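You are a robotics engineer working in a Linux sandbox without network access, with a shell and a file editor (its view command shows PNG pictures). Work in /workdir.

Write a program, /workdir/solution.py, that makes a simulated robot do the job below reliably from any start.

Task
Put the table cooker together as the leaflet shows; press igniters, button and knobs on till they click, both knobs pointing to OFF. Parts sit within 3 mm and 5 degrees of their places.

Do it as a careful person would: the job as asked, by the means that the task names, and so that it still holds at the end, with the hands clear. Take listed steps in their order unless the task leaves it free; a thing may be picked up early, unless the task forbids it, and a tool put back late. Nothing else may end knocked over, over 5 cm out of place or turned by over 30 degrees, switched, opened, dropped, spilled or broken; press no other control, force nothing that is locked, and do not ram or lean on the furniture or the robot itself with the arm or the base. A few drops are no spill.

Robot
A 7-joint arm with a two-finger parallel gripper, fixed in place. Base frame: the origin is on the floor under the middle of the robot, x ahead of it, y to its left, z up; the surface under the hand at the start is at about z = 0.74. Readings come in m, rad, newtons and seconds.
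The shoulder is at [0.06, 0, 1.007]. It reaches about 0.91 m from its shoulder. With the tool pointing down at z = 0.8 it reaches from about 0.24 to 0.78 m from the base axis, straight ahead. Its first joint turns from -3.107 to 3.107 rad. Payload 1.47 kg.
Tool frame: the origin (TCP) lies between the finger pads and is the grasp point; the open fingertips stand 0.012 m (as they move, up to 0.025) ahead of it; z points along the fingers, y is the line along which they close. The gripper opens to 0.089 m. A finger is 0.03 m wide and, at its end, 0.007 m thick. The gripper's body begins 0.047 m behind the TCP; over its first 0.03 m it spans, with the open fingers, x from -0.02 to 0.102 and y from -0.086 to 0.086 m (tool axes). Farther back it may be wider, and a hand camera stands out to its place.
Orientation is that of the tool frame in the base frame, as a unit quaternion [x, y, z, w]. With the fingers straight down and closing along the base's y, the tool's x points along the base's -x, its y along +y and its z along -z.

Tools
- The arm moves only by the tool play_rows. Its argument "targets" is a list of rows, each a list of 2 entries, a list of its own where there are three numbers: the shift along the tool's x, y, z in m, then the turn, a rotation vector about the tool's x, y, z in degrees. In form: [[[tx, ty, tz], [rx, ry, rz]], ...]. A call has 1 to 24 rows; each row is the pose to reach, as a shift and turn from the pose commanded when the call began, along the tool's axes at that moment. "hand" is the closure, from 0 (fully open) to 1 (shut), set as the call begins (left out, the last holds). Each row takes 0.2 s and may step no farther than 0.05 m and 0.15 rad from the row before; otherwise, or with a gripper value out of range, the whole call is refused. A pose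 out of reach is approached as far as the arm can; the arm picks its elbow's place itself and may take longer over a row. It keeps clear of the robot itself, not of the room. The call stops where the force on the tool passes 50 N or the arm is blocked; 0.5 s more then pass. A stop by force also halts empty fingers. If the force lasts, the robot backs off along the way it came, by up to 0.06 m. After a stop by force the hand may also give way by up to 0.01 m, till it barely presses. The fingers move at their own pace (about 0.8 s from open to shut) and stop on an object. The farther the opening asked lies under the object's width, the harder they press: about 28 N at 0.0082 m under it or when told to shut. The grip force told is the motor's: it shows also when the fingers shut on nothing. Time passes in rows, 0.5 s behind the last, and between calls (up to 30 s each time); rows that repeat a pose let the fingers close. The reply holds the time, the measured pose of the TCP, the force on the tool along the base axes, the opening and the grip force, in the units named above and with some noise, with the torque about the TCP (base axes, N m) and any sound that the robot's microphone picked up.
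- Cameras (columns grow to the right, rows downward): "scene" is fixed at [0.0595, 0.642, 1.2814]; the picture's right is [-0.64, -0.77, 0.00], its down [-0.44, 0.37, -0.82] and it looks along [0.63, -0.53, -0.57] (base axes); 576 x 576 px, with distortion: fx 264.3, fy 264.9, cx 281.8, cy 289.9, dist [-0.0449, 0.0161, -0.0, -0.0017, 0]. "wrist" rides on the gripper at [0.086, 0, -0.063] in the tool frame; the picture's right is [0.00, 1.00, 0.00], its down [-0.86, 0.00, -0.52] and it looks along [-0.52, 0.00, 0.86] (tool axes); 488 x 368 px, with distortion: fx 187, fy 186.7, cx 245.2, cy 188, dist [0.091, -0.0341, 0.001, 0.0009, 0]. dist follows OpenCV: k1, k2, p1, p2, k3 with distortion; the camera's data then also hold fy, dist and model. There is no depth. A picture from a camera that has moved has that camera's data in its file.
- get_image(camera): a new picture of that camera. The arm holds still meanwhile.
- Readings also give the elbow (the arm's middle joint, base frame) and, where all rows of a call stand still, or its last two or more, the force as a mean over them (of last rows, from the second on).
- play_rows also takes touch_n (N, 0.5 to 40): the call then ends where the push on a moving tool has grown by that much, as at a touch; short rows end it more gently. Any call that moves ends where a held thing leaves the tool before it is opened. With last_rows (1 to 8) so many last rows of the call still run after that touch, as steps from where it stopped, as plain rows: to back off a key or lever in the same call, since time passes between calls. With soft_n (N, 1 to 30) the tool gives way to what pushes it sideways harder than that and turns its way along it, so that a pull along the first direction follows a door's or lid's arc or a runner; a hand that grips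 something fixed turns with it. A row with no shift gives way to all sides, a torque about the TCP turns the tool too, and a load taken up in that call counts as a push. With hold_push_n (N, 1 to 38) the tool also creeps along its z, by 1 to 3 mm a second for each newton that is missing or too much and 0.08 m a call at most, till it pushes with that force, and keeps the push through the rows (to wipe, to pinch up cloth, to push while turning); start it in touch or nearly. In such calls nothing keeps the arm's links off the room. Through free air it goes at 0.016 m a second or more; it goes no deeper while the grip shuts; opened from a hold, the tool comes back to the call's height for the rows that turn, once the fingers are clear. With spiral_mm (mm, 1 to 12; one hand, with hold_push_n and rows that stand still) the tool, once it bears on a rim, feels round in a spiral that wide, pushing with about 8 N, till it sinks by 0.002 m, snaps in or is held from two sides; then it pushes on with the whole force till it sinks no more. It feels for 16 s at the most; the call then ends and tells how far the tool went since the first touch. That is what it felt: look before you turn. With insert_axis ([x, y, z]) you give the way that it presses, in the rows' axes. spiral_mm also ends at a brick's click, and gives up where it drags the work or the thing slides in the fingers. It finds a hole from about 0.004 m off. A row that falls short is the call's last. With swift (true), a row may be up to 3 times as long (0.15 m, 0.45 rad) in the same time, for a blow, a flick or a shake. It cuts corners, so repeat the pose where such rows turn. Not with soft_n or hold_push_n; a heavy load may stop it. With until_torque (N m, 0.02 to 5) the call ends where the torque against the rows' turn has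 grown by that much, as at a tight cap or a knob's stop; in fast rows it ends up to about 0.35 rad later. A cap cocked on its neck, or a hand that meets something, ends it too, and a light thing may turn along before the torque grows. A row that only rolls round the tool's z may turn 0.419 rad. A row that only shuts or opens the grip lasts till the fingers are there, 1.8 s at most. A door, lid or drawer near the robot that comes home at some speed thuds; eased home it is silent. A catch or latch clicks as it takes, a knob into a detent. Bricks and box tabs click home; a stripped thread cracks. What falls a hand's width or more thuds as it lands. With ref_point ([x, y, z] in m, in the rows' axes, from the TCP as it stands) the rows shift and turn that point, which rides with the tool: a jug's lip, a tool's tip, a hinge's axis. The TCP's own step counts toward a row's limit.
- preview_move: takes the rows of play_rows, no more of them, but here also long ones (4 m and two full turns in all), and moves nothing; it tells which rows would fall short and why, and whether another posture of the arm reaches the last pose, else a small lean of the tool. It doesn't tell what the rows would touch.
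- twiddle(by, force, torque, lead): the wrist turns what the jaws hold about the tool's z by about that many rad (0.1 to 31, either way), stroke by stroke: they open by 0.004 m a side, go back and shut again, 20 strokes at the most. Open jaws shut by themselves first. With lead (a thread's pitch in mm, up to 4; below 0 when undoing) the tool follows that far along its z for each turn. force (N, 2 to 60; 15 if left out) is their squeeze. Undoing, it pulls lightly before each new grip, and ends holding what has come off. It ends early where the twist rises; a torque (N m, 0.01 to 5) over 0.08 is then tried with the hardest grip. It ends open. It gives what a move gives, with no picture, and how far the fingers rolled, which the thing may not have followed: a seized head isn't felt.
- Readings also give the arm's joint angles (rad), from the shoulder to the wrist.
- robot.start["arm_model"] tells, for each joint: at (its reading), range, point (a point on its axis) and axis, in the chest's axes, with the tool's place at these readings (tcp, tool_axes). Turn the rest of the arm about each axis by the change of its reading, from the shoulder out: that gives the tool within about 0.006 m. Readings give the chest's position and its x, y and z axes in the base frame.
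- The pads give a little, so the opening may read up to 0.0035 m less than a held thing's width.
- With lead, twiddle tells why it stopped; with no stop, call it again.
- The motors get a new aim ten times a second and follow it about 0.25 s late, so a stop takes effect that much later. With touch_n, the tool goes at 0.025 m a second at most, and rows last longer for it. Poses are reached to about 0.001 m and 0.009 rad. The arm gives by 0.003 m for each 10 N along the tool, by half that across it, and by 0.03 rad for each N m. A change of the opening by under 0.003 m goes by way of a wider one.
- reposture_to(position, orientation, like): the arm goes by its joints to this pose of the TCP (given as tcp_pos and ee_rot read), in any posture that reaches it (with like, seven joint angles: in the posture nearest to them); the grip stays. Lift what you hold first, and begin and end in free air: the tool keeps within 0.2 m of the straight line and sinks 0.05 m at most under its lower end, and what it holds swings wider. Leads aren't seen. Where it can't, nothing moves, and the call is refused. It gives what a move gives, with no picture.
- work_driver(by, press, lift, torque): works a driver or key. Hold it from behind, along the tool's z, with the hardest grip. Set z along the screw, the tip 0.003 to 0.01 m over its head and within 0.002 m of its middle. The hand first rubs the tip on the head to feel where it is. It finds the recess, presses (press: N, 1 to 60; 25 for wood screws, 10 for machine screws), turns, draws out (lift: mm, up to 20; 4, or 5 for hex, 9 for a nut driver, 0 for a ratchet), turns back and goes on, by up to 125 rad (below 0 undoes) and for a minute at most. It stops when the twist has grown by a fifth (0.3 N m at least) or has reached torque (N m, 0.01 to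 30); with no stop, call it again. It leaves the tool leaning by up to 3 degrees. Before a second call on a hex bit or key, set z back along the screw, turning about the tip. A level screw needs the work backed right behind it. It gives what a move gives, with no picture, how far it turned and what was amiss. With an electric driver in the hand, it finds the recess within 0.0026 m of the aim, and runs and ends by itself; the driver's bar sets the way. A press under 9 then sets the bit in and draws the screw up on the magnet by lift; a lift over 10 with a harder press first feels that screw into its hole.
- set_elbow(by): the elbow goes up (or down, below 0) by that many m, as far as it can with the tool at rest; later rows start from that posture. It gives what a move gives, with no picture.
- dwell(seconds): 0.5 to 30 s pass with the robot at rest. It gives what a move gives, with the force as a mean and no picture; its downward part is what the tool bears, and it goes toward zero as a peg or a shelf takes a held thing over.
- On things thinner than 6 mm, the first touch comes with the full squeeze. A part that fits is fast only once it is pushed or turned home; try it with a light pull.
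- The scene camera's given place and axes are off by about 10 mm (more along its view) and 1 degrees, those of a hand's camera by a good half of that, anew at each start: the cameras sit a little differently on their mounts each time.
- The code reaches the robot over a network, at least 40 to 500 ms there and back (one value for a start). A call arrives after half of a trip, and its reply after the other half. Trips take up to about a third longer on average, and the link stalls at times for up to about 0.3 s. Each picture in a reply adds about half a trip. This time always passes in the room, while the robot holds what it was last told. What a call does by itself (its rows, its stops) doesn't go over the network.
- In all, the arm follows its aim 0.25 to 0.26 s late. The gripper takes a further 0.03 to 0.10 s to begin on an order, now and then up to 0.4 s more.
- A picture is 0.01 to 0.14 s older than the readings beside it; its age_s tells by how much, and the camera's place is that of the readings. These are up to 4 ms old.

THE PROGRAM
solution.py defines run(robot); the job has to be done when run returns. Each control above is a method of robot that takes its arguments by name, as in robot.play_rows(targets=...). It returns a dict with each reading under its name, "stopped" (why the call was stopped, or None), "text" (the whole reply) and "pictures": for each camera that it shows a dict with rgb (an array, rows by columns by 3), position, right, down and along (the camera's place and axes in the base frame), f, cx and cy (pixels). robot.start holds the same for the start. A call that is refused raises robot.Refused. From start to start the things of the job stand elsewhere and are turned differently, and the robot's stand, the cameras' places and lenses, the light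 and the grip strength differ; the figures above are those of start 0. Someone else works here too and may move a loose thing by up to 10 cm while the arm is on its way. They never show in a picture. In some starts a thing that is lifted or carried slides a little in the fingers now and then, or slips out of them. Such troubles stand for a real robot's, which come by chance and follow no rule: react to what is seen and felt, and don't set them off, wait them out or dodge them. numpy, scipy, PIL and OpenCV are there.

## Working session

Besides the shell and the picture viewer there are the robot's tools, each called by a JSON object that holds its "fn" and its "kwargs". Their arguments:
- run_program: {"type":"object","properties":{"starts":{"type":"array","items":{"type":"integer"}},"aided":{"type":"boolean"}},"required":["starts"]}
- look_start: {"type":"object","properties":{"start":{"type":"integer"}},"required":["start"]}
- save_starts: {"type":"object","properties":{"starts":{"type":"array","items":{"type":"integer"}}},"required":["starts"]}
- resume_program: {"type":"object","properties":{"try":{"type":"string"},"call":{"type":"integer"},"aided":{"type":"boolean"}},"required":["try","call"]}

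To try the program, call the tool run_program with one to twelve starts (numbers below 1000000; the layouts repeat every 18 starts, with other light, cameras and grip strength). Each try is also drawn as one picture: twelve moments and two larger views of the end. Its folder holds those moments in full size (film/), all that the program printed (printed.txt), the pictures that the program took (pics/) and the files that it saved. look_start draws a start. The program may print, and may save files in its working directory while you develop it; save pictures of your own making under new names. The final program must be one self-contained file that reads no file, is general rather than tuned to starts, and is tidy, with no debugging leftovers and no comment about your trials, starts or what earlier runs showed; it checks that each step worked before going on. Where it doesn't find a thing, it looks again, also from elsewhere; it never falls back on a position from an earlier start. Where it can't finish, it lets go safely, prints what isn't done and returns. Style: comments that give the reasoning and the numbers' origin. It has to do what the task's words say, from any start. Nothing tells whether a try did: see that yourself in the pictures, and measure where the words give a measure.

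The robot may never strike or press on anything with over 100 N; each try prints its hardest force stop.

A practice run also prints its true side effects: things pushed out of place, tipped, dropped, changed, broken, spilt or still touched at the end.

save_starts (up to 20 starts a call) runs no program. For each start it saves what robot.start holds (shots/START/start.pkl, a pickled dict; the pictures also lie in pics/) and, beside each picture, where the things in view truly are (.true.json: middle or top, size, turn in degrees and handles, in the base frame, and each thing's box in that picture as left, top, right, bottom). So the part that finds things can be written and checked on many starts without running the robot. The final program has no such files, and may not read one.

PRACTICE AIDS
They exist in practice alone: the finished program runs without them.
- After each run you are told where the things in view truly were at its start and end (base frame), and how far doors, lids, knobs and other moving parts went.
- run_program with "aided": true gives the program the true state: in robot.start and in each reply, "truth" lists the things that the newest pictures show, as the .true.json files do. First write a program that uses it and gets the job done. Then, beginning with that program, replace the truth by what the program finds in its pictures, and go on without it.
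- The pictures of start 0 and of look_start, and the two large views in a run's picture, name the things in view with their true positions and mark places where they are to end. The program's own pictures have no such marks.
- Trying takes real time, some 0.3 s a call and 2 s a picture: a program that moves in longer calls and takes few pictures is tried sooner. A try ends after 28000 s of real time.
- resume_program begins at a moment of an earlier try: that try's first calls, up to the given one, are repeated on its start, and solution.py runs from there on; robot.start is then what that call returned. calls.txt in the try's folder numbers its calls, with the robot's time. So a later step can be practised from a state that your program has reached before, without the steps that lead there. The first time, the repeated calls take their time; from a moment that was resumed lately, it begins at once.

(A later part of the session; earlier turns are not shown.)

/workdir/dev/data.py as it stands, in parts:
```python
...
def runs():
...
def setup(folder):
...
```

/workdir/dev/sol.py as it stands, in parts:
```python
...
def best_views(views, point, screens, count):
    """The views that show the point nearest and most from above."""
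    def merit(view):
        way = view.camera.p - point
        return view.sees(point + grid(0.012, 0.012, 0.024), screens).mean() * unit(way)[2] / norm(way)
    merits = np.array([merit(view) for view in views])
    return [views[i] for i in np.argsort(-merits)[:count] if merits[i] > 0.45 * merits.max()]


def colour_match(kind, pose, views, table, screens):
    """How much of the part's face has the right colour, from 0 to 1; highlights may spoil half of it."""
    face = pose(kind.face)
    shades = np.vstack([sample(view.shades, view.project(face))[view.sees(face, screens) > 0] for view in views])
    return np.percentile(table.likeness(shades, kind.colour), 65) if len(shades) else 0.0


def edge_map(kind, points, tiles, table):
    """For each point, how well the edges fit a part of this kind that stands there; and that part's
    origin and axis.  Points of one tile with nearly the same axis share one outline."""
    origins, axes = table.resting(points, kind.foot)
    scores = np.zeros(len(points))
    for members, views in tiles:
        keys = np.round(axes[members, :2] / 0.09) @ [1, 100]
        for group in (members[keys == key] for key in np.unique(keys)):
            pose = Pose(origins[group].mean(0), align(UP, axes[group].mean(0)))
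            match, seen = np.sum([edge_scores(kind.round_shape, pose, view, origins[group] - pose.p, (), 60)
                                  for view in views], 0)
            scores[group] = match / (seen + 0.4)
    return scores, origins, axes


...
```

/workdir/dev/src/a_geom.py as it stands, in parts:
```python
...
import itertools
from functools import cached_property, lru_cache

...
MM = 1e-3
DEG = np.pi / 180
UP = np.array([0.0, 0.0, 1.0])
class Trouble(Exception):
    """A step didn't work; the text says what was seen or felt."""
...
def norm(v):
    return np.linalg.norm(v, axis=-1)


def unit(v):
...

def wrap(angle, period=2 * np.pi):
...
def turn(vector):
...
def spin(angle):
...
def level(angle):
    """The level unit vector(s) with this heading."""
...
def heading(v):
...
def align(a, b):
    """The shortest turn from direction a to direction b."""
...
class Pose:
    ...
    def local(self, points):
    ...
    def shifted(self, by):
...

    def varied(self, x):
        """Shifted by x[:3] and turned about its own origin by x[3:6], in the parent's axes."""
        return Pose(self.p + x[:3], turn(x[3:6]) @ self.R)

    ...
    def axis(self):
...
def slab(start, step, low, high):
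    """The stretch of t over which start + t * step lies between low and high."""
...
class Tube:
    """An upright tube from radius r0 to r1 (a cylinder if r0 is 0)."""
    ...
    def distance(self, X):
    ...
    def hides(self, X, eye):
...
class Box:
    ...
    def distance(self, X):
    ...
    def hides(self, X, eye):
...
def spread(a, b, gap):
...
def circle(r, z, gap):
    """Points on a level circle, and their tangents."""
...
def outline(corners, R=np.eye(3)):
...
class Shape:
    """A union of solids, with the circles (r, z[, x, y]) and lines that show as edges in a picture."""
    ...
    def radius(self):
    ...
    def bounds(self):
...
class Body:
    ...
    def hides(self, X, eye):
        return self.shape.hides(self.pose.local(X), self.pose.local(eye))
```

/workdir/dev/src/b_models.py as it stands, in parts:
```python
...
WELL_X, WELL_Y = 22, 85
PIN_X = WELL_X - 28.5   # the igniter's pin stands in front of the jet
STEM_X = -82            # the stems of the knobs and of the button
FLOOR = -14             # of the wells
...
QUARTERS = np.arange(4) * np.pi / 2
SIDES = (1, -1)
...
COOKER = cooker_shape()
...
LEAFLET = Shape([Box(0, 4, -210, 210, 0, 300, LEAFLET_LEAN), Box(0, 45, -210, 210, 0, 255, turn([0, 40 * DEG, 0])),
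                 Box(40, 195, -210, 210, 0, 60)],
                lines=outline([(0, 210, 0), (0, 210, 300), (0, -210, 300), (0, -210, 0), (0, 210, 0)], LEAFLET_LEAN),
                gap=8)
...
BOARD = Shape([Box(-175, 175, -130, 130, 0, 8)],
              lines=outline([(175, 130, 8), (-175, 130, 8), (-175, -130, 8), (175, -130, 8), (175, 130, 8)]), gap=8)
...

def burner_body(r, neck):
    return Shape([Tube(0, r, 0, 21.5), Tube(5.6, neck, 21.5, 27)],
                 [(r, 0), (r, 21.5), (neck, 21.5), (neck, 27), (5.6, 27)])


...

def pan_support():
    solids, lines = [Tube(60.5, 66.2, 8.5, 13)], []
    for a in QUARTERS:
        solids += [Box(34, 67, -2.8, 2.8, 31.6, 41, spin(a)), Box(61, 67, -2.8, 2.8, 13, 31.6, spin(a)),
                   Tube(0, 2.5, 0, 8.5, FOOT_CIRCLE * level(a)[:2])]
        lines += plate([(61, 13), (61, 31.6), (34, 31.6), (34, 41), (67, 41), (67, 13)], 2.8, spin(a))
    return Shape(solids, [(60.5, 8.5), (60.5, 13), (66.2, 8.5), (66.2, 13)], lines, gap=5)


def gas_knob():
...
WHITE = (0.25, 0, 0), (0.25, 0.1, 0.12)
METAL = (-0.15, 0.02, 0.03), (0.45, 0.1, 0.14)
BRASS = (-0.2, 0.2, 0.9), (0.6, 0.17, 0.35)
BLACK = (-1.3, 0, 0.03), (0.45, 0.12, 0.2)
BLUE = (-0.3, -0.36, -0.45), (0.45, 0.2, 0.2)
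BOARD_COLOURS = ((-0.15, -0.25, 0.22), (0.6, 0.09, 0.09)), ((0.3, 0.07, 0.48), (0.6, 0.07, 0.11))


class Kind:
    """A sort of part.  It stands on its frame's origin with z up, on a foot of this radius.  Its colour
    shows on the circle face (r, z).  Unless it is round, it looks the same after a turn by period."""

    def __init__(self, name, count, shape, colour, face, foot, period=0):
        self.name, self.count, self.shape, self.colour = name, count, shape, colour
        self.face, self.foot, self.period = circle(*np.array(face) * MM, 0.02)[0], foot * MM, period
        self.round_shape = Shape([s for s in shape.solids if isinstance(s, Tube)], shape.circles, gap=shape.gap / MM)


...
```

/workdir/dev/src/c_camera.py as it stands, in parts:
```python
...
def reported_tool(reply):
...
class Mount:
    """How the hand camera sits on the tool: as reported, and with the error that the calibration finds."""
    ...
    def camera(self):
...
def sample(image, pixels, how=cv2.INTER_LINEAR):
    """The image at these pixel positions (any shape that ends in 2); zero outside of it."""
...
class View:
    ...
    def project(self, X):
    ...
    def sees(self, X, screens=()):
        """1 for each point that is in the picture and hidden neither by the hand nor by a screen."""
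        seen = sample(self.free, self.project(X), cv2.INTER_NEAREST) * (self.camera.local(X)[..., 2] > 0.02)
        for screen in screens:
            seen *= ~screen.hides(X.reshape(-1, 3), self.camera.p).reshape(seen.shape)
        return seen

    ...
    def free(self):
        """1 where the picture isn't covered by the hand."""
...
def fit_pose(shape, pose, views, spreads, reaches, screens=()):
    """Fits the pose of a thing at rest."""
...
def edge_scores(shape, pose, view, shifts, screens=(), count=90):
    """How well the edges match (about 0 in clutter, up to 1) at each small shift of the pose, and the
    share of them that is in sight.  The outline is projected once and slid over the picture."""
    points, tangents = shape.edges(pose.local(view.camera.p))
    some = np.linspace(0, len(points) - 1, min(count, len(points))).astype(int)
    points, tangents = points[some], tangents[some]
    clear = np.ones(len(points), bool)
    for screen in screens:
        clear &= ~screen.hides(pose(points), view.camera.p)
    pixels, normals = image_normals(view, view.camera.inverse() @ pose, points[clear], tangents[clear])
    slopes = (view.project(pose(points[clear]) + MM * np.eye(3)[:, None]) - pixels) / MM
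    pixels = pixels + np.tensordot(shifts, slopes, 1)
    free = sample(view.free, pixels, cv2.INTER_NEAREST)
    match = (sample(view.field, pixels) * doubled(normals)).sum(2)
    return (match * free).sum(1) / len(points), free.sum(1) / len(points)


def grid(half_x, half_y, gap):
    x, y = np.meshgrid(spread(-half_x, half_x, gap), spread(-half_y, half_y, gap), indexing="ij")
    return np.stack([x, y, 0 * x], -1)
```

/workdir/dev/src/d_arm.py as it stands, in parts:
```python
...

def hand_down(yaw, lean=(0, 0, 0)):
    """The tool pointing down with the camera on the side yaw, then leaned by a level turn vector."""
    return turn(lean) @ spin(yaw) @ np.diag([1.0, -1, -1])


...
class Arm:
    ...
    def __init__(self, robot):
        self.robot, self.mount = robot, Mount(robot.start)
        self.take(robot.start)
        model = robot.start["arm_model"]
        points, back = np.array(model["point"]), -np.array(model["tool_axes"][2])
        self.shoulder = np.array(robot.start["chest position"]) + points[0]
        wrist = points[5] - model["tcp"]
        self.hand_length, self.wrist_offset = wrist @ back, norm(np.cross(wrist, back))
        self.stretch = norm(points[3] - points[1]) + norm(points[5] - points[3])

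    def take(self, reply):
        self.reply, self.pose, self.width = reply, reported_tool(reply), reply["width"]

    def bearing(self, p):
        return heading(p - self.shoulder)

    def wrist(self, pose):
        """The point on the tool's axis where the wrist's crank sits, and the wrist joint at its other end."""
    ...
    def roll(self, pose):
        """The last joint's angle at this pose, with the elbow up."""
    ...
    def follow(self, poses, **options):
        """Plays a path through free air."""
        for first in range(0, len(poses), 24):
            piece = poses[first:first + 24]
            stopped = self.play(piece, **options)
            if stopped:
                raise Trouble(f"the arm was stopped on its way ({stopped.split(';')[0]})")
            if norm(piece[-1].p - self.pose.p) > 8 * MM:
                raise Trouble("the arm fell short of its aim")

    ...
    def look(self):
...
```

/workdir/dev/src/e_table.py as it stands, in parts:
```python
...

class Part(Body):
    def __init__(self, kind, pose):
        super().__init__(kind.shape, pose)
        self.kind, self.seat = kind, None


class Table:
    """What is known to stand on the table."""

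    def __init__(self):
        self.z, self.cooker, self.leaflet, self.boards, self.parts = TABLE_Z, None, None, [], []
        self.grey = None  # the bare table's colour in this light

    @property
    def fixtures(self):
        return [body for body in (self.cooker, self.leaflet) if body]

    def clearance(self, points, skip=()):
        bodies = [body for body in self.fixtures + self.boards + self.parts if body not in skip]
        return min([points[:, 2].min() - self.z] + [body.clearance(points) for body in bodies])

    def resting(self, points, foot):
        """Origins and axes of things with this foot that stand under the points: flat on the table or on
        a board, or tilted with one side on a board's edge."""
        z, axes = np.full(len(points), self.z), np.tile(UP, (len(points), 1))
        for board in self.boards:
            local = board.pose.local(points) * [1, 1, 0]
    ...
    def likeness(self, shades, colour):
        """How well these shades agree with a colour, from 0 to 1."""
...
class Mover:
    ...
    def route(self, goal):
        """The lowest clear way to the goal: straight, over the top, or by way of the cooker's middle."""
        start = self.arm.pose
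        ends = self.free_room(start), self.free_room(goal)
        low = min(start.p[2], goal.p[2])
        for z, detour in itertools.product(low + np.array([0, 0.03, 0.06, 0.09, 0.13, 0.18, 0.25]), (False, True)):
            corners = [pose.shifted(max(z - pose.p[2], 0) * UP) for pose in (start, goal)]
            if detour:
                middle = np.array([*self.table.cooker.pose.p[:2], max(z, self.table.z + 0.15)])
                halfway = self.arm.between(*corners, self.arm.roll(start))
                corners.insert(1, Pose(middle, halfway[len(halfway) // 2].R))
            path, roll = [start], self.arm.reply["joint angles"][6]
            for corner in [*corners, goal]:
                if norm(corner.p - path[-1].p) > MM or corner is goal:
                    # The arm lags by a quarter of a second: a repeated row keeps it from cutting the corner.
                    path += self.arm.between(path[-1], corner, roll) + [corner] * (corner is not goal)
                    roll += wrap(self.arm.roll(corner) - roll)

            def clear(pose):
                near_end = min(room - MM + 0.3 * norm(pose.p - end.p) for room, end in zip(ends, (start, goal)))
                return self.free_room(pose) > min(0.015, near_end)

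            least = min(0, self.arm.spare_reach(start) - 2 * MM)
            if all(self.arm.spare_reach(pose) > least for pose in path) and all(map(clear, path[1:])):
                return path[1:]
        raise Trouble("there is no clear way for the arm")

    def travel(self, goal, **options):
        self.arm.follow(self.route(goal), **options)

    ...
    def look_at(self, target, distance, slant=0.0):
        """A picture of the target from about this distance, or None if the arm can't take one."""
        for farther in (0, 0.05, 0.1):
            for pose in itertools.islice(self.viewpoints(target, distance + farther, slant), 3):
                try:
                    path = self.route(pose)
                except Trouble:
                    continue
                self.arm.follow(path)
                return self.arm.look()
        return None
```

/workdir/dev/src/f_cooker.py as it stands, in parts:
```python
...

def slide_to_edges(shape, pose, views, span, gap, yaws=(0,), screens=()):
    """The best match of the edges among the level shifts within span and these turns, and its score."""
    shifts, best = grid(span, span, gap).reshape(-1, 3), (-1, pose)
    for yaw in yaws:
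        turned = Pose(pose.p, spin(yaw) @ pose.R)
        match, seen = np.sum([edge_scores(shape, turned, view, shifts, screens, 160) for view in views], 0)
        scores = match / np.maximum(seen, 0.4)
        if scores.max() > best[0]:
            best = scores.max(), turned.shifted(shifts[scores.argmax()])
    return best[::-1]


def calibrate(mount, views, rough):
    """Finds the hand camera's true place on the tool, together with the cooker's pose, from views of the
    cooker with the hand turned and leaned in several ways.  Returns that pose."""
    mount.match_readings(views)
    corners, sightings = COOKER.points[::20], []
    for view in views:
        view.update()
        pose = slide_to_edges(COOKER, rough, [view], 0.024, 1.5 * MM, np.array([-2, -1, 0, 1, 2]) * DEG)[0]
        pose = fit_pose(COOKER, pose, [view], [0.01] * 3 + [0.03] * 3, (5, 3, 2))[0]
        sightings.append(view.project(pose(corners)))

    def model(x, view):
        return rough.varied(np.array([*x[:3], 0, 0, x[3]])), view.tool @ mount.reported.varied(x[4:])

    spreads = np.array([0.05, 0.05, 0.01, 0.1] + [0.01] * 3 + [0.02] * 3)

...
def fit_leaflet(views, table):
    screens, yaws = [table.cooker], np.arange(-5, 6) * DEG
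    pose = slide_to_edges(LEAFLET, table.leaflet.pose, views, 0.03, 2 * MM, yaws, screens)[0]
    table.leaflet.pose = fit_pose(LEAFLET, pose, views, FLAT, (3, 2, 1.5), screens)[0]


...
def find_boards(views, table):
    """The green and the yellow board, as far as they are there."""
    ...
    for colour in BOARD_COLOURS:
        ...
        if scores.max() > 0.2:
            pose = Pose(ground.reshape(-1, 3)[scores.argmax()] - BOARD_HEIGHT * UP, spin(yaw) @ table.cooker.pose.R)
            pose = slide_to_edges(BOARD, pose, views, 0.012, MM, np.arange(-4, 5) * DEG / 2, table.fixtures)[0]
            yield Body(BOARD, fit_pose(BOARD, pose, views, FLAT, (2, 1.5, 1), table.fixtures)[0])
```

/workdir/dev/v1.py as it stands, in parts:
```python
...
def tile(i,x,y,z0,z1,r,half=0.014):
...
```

```bash
cd /workdir/dev; cat > ed.py <<'EOF'
def sub(f,a,b,n=1):
    f='/workdir/dev/src/'+f; s=open(f).read(); assert s.count(a)==n,(f,a,s.count(a)); open(f,'w').write(s.replace(a,b))
def cut(f,a,b,new):
    f='/workdir/dev/src/'+f; s=open(f).read(); assert s.count(a)==1,(a,s.count(a)); i=s.index(a); j=s.index(b,i) if b else len(s); open(f,'w').write(s[:i]+new+s[j:])
EOF
python3 - <<'EOF'
from ed import *
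sub('a_geom.py','''        return self.shape.hides(self.pose.local(X), self.pose.local(eye))
''','''        X, eye = self.pose.local(X), self.pose.local(eye)
        t0, t1 = slab(X, eye - X, *self.shape.bounds)
        hidden = np.maximum(t0.max(1), 0) < np.minimum(t1.min(1), 1)
        if hidden.any():
            hidden[hidden] = self.shape.hides(X[hidden], eye)
        return hidden
''')
sub('a_geom.py','''    return np.linalg.norm(v, axis=-1)''','''    return np.sqrt(np.einsum("...i,...i", v, v))''')
sub('a_geom.py','''    def varied(self, x):''','''    def raised(self, by):
        return self.shifted(by * UP)

    def varied(self, x):''')
cut('b_models.py','BOARD_COLOURS =','\n','BOARD_COLOURS = ((-0.15, -0.25, 0.22), (0.6, 0.1, 0.1)), ((0.3, 0.05, 0.48), (0.6, 0.12, 0.14))')
cut('b_models.py','class Kind:',None,'''ALL_ROUND = np.arange(24) * 15 * DEG


class Pinch:
    """A way to take a part: the pads close along one of the headings on a spot of this width.  The spot lies
    at height z, and by aside (along the closing line, across it) off the part's axis.  The fingers' lowest
    corner goes one of the depths below the spot; the first is the best."""

    def __init__(self, width, z, depths, headings=ALL_ROUND, aside=(0, 0), cost=0.0):
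        self.width, self.depths, self.headings, self.cost = width * MM, np.array(depths) * MM, headings, cost
        self.spot = np.array([*aside, z]) * MM


class Kind:
    """A sort of part.  It stands on its frame's origin with z up, on a foot of this radius.  Its colour
    shows on the circle face (r, z).  Unless it is round, it looks the same after a turn by period."""

    def __init__(self, name, count, shape, colour, face, foot, pinches, period=0):
        self.name, self.count, self.shape, self.colour, self.pinches = name, count, shape, colour, pinches
        self.face, self.foot, self.period = circle(*np.array(face) * MM, 0.02)[0], foot * MM, period
        self.round_shape = Shape([s for s in shape.solids if isinstance(s, Tube)], shape.circles, gap=shape.gap / MM)


def burner_body(size, r, neck):
    shape = Shape([Tube(0, r, 0, 21.5), Tube(5.6, neck, 21.5, 27)],
                  [(r, 0), (r, 21.5), (neck, 21.5), (neck, 27), (5.6, 27)])
    return Kind(f"{size} burner body", 1, shape, METAL, ((r + neck) / 2, 21.5), r, [Pinch(2 * r, 19.5, (6, 9, 4))])


def flame_crown(size, r, bore):
    shape = Shape([Tube(bore, r, 0, 11.5)], [(r - 0.4, 0), (r, 11.5), (bore, 11.5), (bore, 0)])
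    return Kind(f"{size} flame crown", 1, shape, BRASS, (bore + 3.5, 11.5), r - 1, [Pinch(2 * r, 9, (6, 7.3, 4.5))])


def flame_cap(size, r, spigot):
    shape = Shape([Tube(0, spigot, 0, 7.2), Tube(0, r, 7.2, 10.4)], [(r, 7.2), (r, 10.4)])
    return Kind(f"{size} flame cap", 1, shape, BLACK, (0.75 * r, 10.4), spigot, [Pinch(2 * r, 8.8, (4, 5.5, 7))])


IGNITER = Kind("igniter", 2, Shape([Tube(0, 5.1, 0, 17.5), Tube(0, 0.8, 17.5, 21)], [(5.1, 0), (5.1, 17.5)], gap=1.5),
               WHITE, (2.8, 17.5), 5.1, [Pinch(10.2, 15.5, (7, 9, 5))])
# The ring is wider than the jaws: one finger goes into its hole, the other outside of its flange.
RING = Kind("drip ring", 2, drip_ring(), METAL, (52, 12.5), 46, [Pinch(25.5, 11.5, (5, 7, 9.8), aside=(45, 0))])
BODIES = burner_body("large", 20.9, 13.8), burner_body("small", 17, 9.8)
CROWNS = flame_crown("large", 27.9, 14.4), flame_crown("small", 21.9, 10.5)
CAPS = flame_cap("large", 28.8, 13.5), flame_cap("small", 22.8, 9.5)
SUPPORT = Kind("pan support", 2, pan_support(), BLACK, (63.3, 13), 63.5,
               [Pinch(5.6, 37, (9, 12, 6), QUARTERS, aside=(0, 50))], np.pi / 2)
# A knob's white mark points along its x.  It is taken across its bar, or else by the bar's ends.
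KNOB = Kind("gas knob", 2, gas_knob(), BLACK, (11, 10), 15.7,
            [Pinch(11.2, 18, (7.5, 6, 4.5), QUARTERS[1::2]), Pinch(29.4, 18, (7.5, 6), QUARTERS[::2], cost=0.35)], np.pi)
BUTTON = Kind("spark button", 1, Shape([Tube(0, 9.9, 0, 13.5)], [(9.9, 0), (9.9, 13.5)], gap=2),
              BLUE, (5, 13.5), 9.9, [Pinch(19.8, 11.5, (7.5, 9, 5))])
KINDS = (SUPPORT, RING, *CROWNS, *CAPS, *BODIES, KNOB, BUTTON, IGNITER)


class Seat:
    """A part's place in the cooker's frame.  If it misses its hole, it comes to rest higher by entry."""

    def __init__(self, kind, x, side, z, entry, clicks=False):
        self.kind, self.entry, self.clicks, self.part = kind, entry * MM, clicks, None
        self.pose = Pose(np.array([x, side * WELL_Y, z]) * MM)
        self.name = {1: "left ", 0: "", -1: "right "}[side if kind.count > 1 else 0] + kind.name
        # OFF is printed behind each knob, along the cooker's x.
        self.yaws = {KNOB: [0.0], SUPPORT: QUARTERS}.get(kind, ALL_ROUND)


def leaflet_steps():
    """The leaflet's steps 2 to 9 in their order; the large burner is the left one."""
    def pair(kinds, x, z, entry, clicks=False):
        return [Seat(kind, x, side, z, entry, clicks) for kind, side in zip(kinds, SIDES)]

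    return (pair([IGNITER] * 2, PIN_X, FLOOR, 9, clicks=True) + pair([RING] * 2, WELL_X, -11, 11)
            + pair(BODIES, WELL_X, FLOOR, 16) + pair(CROWNS, WELL_X, 7.5, 5.5) + pair(CAPS, WELL_X, 11.8, 7.2)
            + pair([SUPPORT] * 2, WELL_X, -8, 8) + pair([KNOB] * 2, STEM_X, 0, 8, clicks=True)
            + [Seat(BUTTON, STEM_X, 0, 0, 8, clicks=True)])
''')
cut('b_models.py','def burner_body(r, neck):','def pan_support','''def drip_ring():
    return Shape([Tube(35.4, 37.6, 0, 12.7), Tube(37.6, 46, 0, 2), Tube(45.9, 46.5, 0, 10.5), Tube(45.9, 57.8, 10.5, 12.5)],
                 [(35.4, 0), (35.4, 12.7), (37.6, 12.7), (45.9, 12.5), (57.8, 12.2)], gap=5)


''')
# matching
cut('f_cooker.py','def slide_to_edges','def calibrate','')
sub('c_camera.py','def grid(half_x, half_y, gap):','''def best_match(shape, pose, views, shifts, turns=np.zeros((1, 3)), screens=()):
    """The pose with the best match of the edges among these shifts and turns (base axes), and its score."""
    shifts, best = shifts.reshape(-1, 3), (-np.inf, pose)
    middle = pose(shape.bounds[1][2] / 2 * UP)
    for vector in turns:
        turned = Pose(middle + turn(vector) @ (pose.p - middle), turn(vector) @ pose.R)
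        match, seen = np.sum([edge_scores(shape, turned, view, shifts, screens, 160) for view in views], 0)
        scores = match / np.maximum(seen, 0.4)
        if scores.max() > best[0]:
            best = scores.max(), turned.shifted(shifts[scores.argmax()])
    return best[::-1]


def turns_about(axis, span, gap):
    return spread(-span * DEG, span * DEG, gap * DEG)[:, None] * axis


def grid(half_x, half_y, gap):''')
sub('f_cooker.py','slide_to_edges(COOKER, rough, [view], 0.024, 1.5 * MM, np.array([-2, -1, 0, 1, 2]) * DEG)','best_match(COOKER, rough, [view], grid(0.026, 0.026, 1.5 * MM), turns_about(UP, 3, 1.5))')
sub('f_cooker.py','''    screens, yaws = [table.cooker], np.arange(-5, 6) * DEG
    pose = slide_to_edges(LEAFLET, table.leaflet.pose, views, 0.03, 2 * MM, yaws, screens)[0]''','''    screens = [table.cooker]
    pose = best_match(LEAFLET, table.leaflet.pose, views, grid(0.03, 0.03, 2 * MM), turns_about(UP, 6, 1), screens)[0]''')
sub('f_cooker.py','slide_to_edges(BOARD, pose, views, 0.012, MM, np.arange(-4, 5) * DEG / 2, table.fixtures)','best_match(BOARD, pose, views, grid(0.012, 0.012, MM), turns_about(UP, 2, 0.5), table.fixtures)')
sub('c_camera.py','''        for screen in screens:
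            seen *= ~screen.hides(X.reshape(-1, 3), self.camera.p).reshape(seen.shape)''','''        for screen in screens if seen.any() else ():
            seen *= ~screen.hides(X.reshape(-1, 3), self.camera.p).reshape(seen.shape)''')
sub('c_camera.py','''    for screen in screens:
        clear &= ~screen.hides(pose(points), view.camera.p)
''','''    for screen in screens if len(points) else ():
        clear &= ~screen.hides(pose(points), view.camera.p)
''')
sub('c_camera.py','return (match * free).sum(1) / len(points), free.sum(1) / len(points)','return (match * free).sum(1) / max(len(points), 1), free.sum(1) / max(len(points), 1)')
cut('e_table.py','class Part(Body):','class Table','''class Part(Body):
    """A part where it was last seen, with the views that show it there and how well they do."""

    def __init__(self, kind, pose, views=(), score=0.0):
        super().__init__(kind.shape, pose)
        self.kind, self.views, self.score, self.seat = kind, list(views), score, None

    @property
    def middle(self):
        return self.pose(self.shape.height / 2 * UP)

    @property
    def lying(self):
        return self.pose.tilt > 55 * DEG

    def overlaps(self, other):
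        """Two sightings that run well into each other can't both be true."""
        if other.shape.radius < self.shape.radius:
            return other.overlaps(self)
        if self.shape.radius > 0.04:
            return other.clearance(self.pose(self.kind.face)) < 0 or norm(other.pose.p - self.pose.p) < 0.08
        spine = self.pose(np.outer([0.1, 0.5, 0.9], self.shape.height * UP))
        return other.clearance(spine) < 0.7 * self.kind.foot or norm(other.pose.p - self.pose.p) < 0.015


''')
sub('e_table.py','''    def clearance(self, points, skip=()):''','''    def screens(self, *skip):
        """What may hide a part."""
        return [body for body in self.fixtures + self.parts if body not in skip]

    def clearance(self, points, skip=()):''')
sub('e_table.py','''        self.arm.follow(self.route(goal), **options)''','''        self.arm.raise_elbow()
        self.arm.follow(self.route(goal), **options)''')
sub('e_table.py','''                try:
                    path = self.route(pose)
                except Trouble:
                    continue
                self.arm.follow(path)
                return self.arm.look()''','''                with suppress(NoWay):
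                    self.travel(pose)
                    return self.arm.look()''')
sub('e_table.py','raise Trouble("there is no clear way for the arm")','raise NoWay("there is no clear way for the arm")')
sub('d_arm.py','raise Trouble("the arm fell short of its aim")','raise NoWay("the arm fell short of its aim")')
sub('d_arm.py','''def hand_down(''','''class NoWay(Trouble):
    """The arm can't get to a pose; nothing was touched."""


def hand_down(''')
sub('d_arm.py','''    def bearing(self, p):''','''    def raise_elbow(self):
        """The elbow drifts sideways over time, where it costs reach and comes nearer to the leaflet."""
        aside = (self.reply["elbow"] - self.shoulder) @ level(self.bearing(self.wrist(self.pose)[0]) + np.pi / 2)
        if abs(aside) > 0.07 and abs(self.roll(self.pose)) < 2.7:
            self.take(self.robot.set_elbow(by=0.3))

    def bearing(self, p):''')
sub('d_arm.py','''        self.reply, self.pose, self.width = reply, reported_tool(reply), reply["width"]
''','''        self.reply, self.pose, self.width = reply, reported_tool(reply), reply["width"]
        self.clicked |= "snap" in str(reply.get("heard"))
''')
sub('d_arm.py','''        self.robot, self.mount = robot, Mount(robot.start)''','''        self.robot, self.mount, self.clicked = robot, Mount(robot.start), False''')
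sub('a_geom.py','from functools import','from contextlib import suppress\nfrom functools import')
EOF
cat > src/g_parts.py <<'EOF'


# ------------------------------------------------------------ finding the parts

PLAUSIBLE = 0.27  # a true part scores from 0.35 up, shadows and the table's rim mostly under 0.25


def best_views(views, point, screens, count):
    """The views that show the point nearest and most from above."""
    def nearness(view):
        return unit(view.camera.p - point)[2] / norm(view.camera.p - point)

    views = sorted(views, key=nearness, reverse=True)[:count + 3]
    merits = np.array([nearness(view) * view.sees(point + grid(0.012, 0.012, 0.024), screens).mean() for view in views])
    return [views[i] for i in np.argsort(-merits)[:count] if merits[i] > 0.45 * merits.max()]


def colour_match(kind, pose, views, table, screens):
    """How much of the part's face has the right colour, from 0 to 1; highlights may spoil half of it."""
    face = pose(kind.face if pose.tilt < 55 * DEG else np.outer(np.linspace(0.2, 0.7, 6), kind.shape.height * UP))
    shades = np.vstack([sample(view.shades, view.project(face))[view.sees(face, screens) > 0] for view in views])
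    return np.percentile(table.likeness(shades, kind.colour), 65) if len(shades) else 0.0


def edge_map(kind, points, tiles, table):
    """For each point, how well the edges fit a part of this kind that stands there; and that part's
    origin and axis.  Points of one tile with nearly the same axis share one outline."""
    origins, axes = table.resting(points, kind.foot)
    scores = np.zeros(len(points))
    for members, views in tiles:
        face = origins[members, None] + kind.face[::len(kind.face) // 3]
        coloured = table.likeness(sample(views[0].shades, views[0].project(face)), kind.colour).max(1) > 0.15
        members = members[coloured]
        keys = np.round(axes[members, :2] / 0.09) @ [1, 100]
        for group in (members[keys == key] for key in np.unique(keys)):
            pose = Pose(origins[group].mean(0), align(UP, axes[group].mean(0)))
            match, seen = np.sum([edge_scores(kind.round_shape, pose, view, origins[group] - pose.p, (), 50)
                                  for view in views], 0)
            scores[group] = match / (seen + 0.4)
    return scores, origins, axes


def fit_part(kind, pose, views, table, screens):
    """The part with its pose refined.  Its score tells how well the edges and the colour agree."""
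    sway = min(0.12, 3 * MM / kind.foot) if kind is not IGNITER else 0.01
    spreads = [0.004, 0.004, 0.002, sway, sway, 0.1 if kind.period or pose.tilt > 55 * DEG else 1e-5]
    pose, shares = fit_pose(kind.shape, pose, views, spreads, (3, 2, 1.5, 1), screens)
    if kind is KNOB and mark_contrast(pose, views) < 0:
        pose = Pose(pose.p, pose.R @ spin(np.pi))
    share = shares[:, 0] @ shares[:, 1] / (shares[:, 1].sum() + 0.2)
    return Part(kind, pose, views, share * colour_match(kind, pose, views, table, screens) ** 0.5)


def mark_contrast(pose, views):
    """How much better a white line shows on the half of the knob's bar along its x than on the other."""
    x, y = np.meshgrid(np.linspace(4, 12, 9), [0, -3.5, 3.5])
    total = 0.0
    for view, half in itertools.product(views, SIDES):
        line = pose(np.stack([half * x, y, 0 * x + 20.6], -1) * MM)
        middle, left, right = sample(view.shades, view.project(line))[..., 0].mean(1)
        total += half * (middle - (left + right) / 2) * view.sees(line).min()
    return total


def attitudes(kind, pose, views, table, screens):
    """The poses worth fitting at a likely place: turned the best way, and for an igniter also lying."""
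    if kind.period:
        turns = turns_about(pose.axis, kind.period / 2 / DEG, 4 if kind is SUPPORT else 12)
        pose = best_match(kind.shape, pose, views, grid(2 * MM, 2 * MM, MM), turns, screens)[0]
    yield pose
    if kind is IGNITER:
        lying = Pose(pose.p + [-kind.shape.height / 2, 0, kind.foot], turn([0, np.pi / 2, 0]))
        lying, score = best_match(kind.shape, lying, views, grid(0.016, 0.016, MM), turns_about(UP, 90, 15), screens)
        if score > 0.25:
            yield lying


def sightings(kinds, views, table, area, screens, spare=3):
    """Likely parts of these kinds on the area's grid, the best first.  None of them run into each other."""
    points = area.reshape(-1, 3)
    vacant = np.flatnonzero(np.all([body.shape.distance(body.pose.local(points)) > 0.003 for body in table.fixtures], 0))
    keys = np.floor(points[vacant, :2] / 0.06) @ [1, 100]
    tiles = [vacant[keys == key] for key in np.unique(keys)]
    tiles = [(members, best_views(views, points[members].mean(0), table.fixtures, 2)) for members in tiles]
    found = []
    for kind in kinds:
        scores, origins, axes = edge_map(kind, points, [tile for tile in tiles if tile[1]], table)
        peaks = np.flatnonzero((scores == ndimage.maximum_filter(scores.reshape(area.shape[:2]), 7).ravel())
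                               & (scores > 0.12))
        # The kinds come by size.  What clearly is a larger part is not searched for smaller ones.
        taken = screens + [part for part in found if part.score > 0.4 and part.shape.radius > 1.5 * kind.shape.radius]
        hopefuls = []
        for i in peaks[np.argsort(-scores[peaks])]:
            part = Part(kind, Pose(origins[i], align(UP, axes[i])))
            if len(hopefuls) < 20 and not any(part.overlaps(other) for other in taken):
                part.views = best_views(views, part.middle, table.fixtures, 4)
                if part.views:
                    part.score = scores[i] * colour_match(kind, part.pose, part.views, table, screens) ** 0.5
                    hopefuls.append(part)
        for part in sorted(hopefuls, key=lambda part: -part.score)[:kind.count + spare]:
            found += [fit_part(kind, pose, part.views, table, screens)
                      for pose in attitudes(kind, part.pose, part.views, table, screens)]
    chosen = []
    for part in sorted(found, key=lambda part: -part.score):
        if part.score > PLAUSIBLE and not any(part.overlaps(other) for other in screens + chosen):
            chosen.append(part)
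    return chosen
EOF
cat > t6.py <<'EOF'
from data import *
import sys
from multiprocessing import Pool
def one(sf):
    s,f=sf; t=time.time(); d,mount,views,table,T=setup(f); t0=time.time()-t; t=time.time()
    area=table.cooker.pose(grid(0.3,0.54,2.5*MM)+[0.06,0,-0.045])
    F=sightings(KINDS,views[:15],table,area,table.fixtures); o=[]
    for p in F:
        tt=[x for x in T if x['name']==p.kind.name and norm(p.middle-x['centre'])<0.008]
        if not tt: o.append(f"FALSE {p.kind.name} {p.score:.2f} {np.round(table.cooker.pose.local(p.middle)[:2]/MM)}"); continue
        x=tt[0]; e=norm(p.middle-x['centre'])/MM; dy=wrap(heading(p.pose.R[:,0])/DEG-x['yaw']-90,360 if p.kind is KNOB else 90) if p.kind.period else 0
        if p.score<0.38 or e>3.2 or abs(p.pose.tilt/DEG-x['tilt'])>6 or abs(dy)>8 or p.lying: o.append(f"{p.kind.name} s{p.score:.2f} e{e:.1f} tilt{p.pose.tilt/DEG:.0f}/{x['tilt']} yaw{dy:.0f}")
    missed=[(x['name'],x['tilt']) for x in T if x['name'] in [k.name for k in KINDS] and not any(p.kind.name==x['name'] and norm(p.middle-x['centre'])<0.008 for p in F)]
    print(s,f'{t0:.0f}+{time.time()-t:.0f}s',len(table.boards),'MISSED' if missed else '',missed or '','; '.join(o),flush=True)
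    pickle.dump([(p.kind.name,p.pose,p.score) for p in F],open(f+'/parts.pkl','wb'))
if __name__=='__main__':
    cv2.setNumThreads(1)
    Pool(2).map(one,[x for x in runs().items() if x[0]!=11],1)
EOF
rm ../runs/*/tab.pkl; python3 mk.py; OMP_NUM_THREADS=1 OPENBLAS_NUM_THREADS=1 python3 t6.py
```

```text
0 12+30s 2   FALSE small burner body 0.44 [235. 368.]; FALSE igniter 0.28 [ -87. -534.]
3 12+33s 2   
1 11+31s 2   
12 11+26s 2   gas knob s0.58 e1.1 tilt9/0 yaw176
13 11+29s 2   
14 11+31s 2   igniter s0.37 e1.1 tilt0/0 yaw0; large flame crown s0.34 e2.3 tilt4/0 yaw0
2 12+30s 2   
4 12+30s 2 MISSED [('small flame crown', 0)] FALSE small flame cap 0.32 [ 77. 181.]
5 10+30s 2   small flame crown s0.58 e1.4 tilt8/0 yaw0; FALSE large burner body 0.31 [ 197. -368.]
6 11+31s 2   igniter s0.57 e4.6 tilt0/88 yaw0
7 11+27s 2   
8 10+31s 2   gas knob s0.59 e1.1 tilt5/0 yaw-169
9 12+26s 2   FALSE igniter 0.30 [-124. -511.]
```

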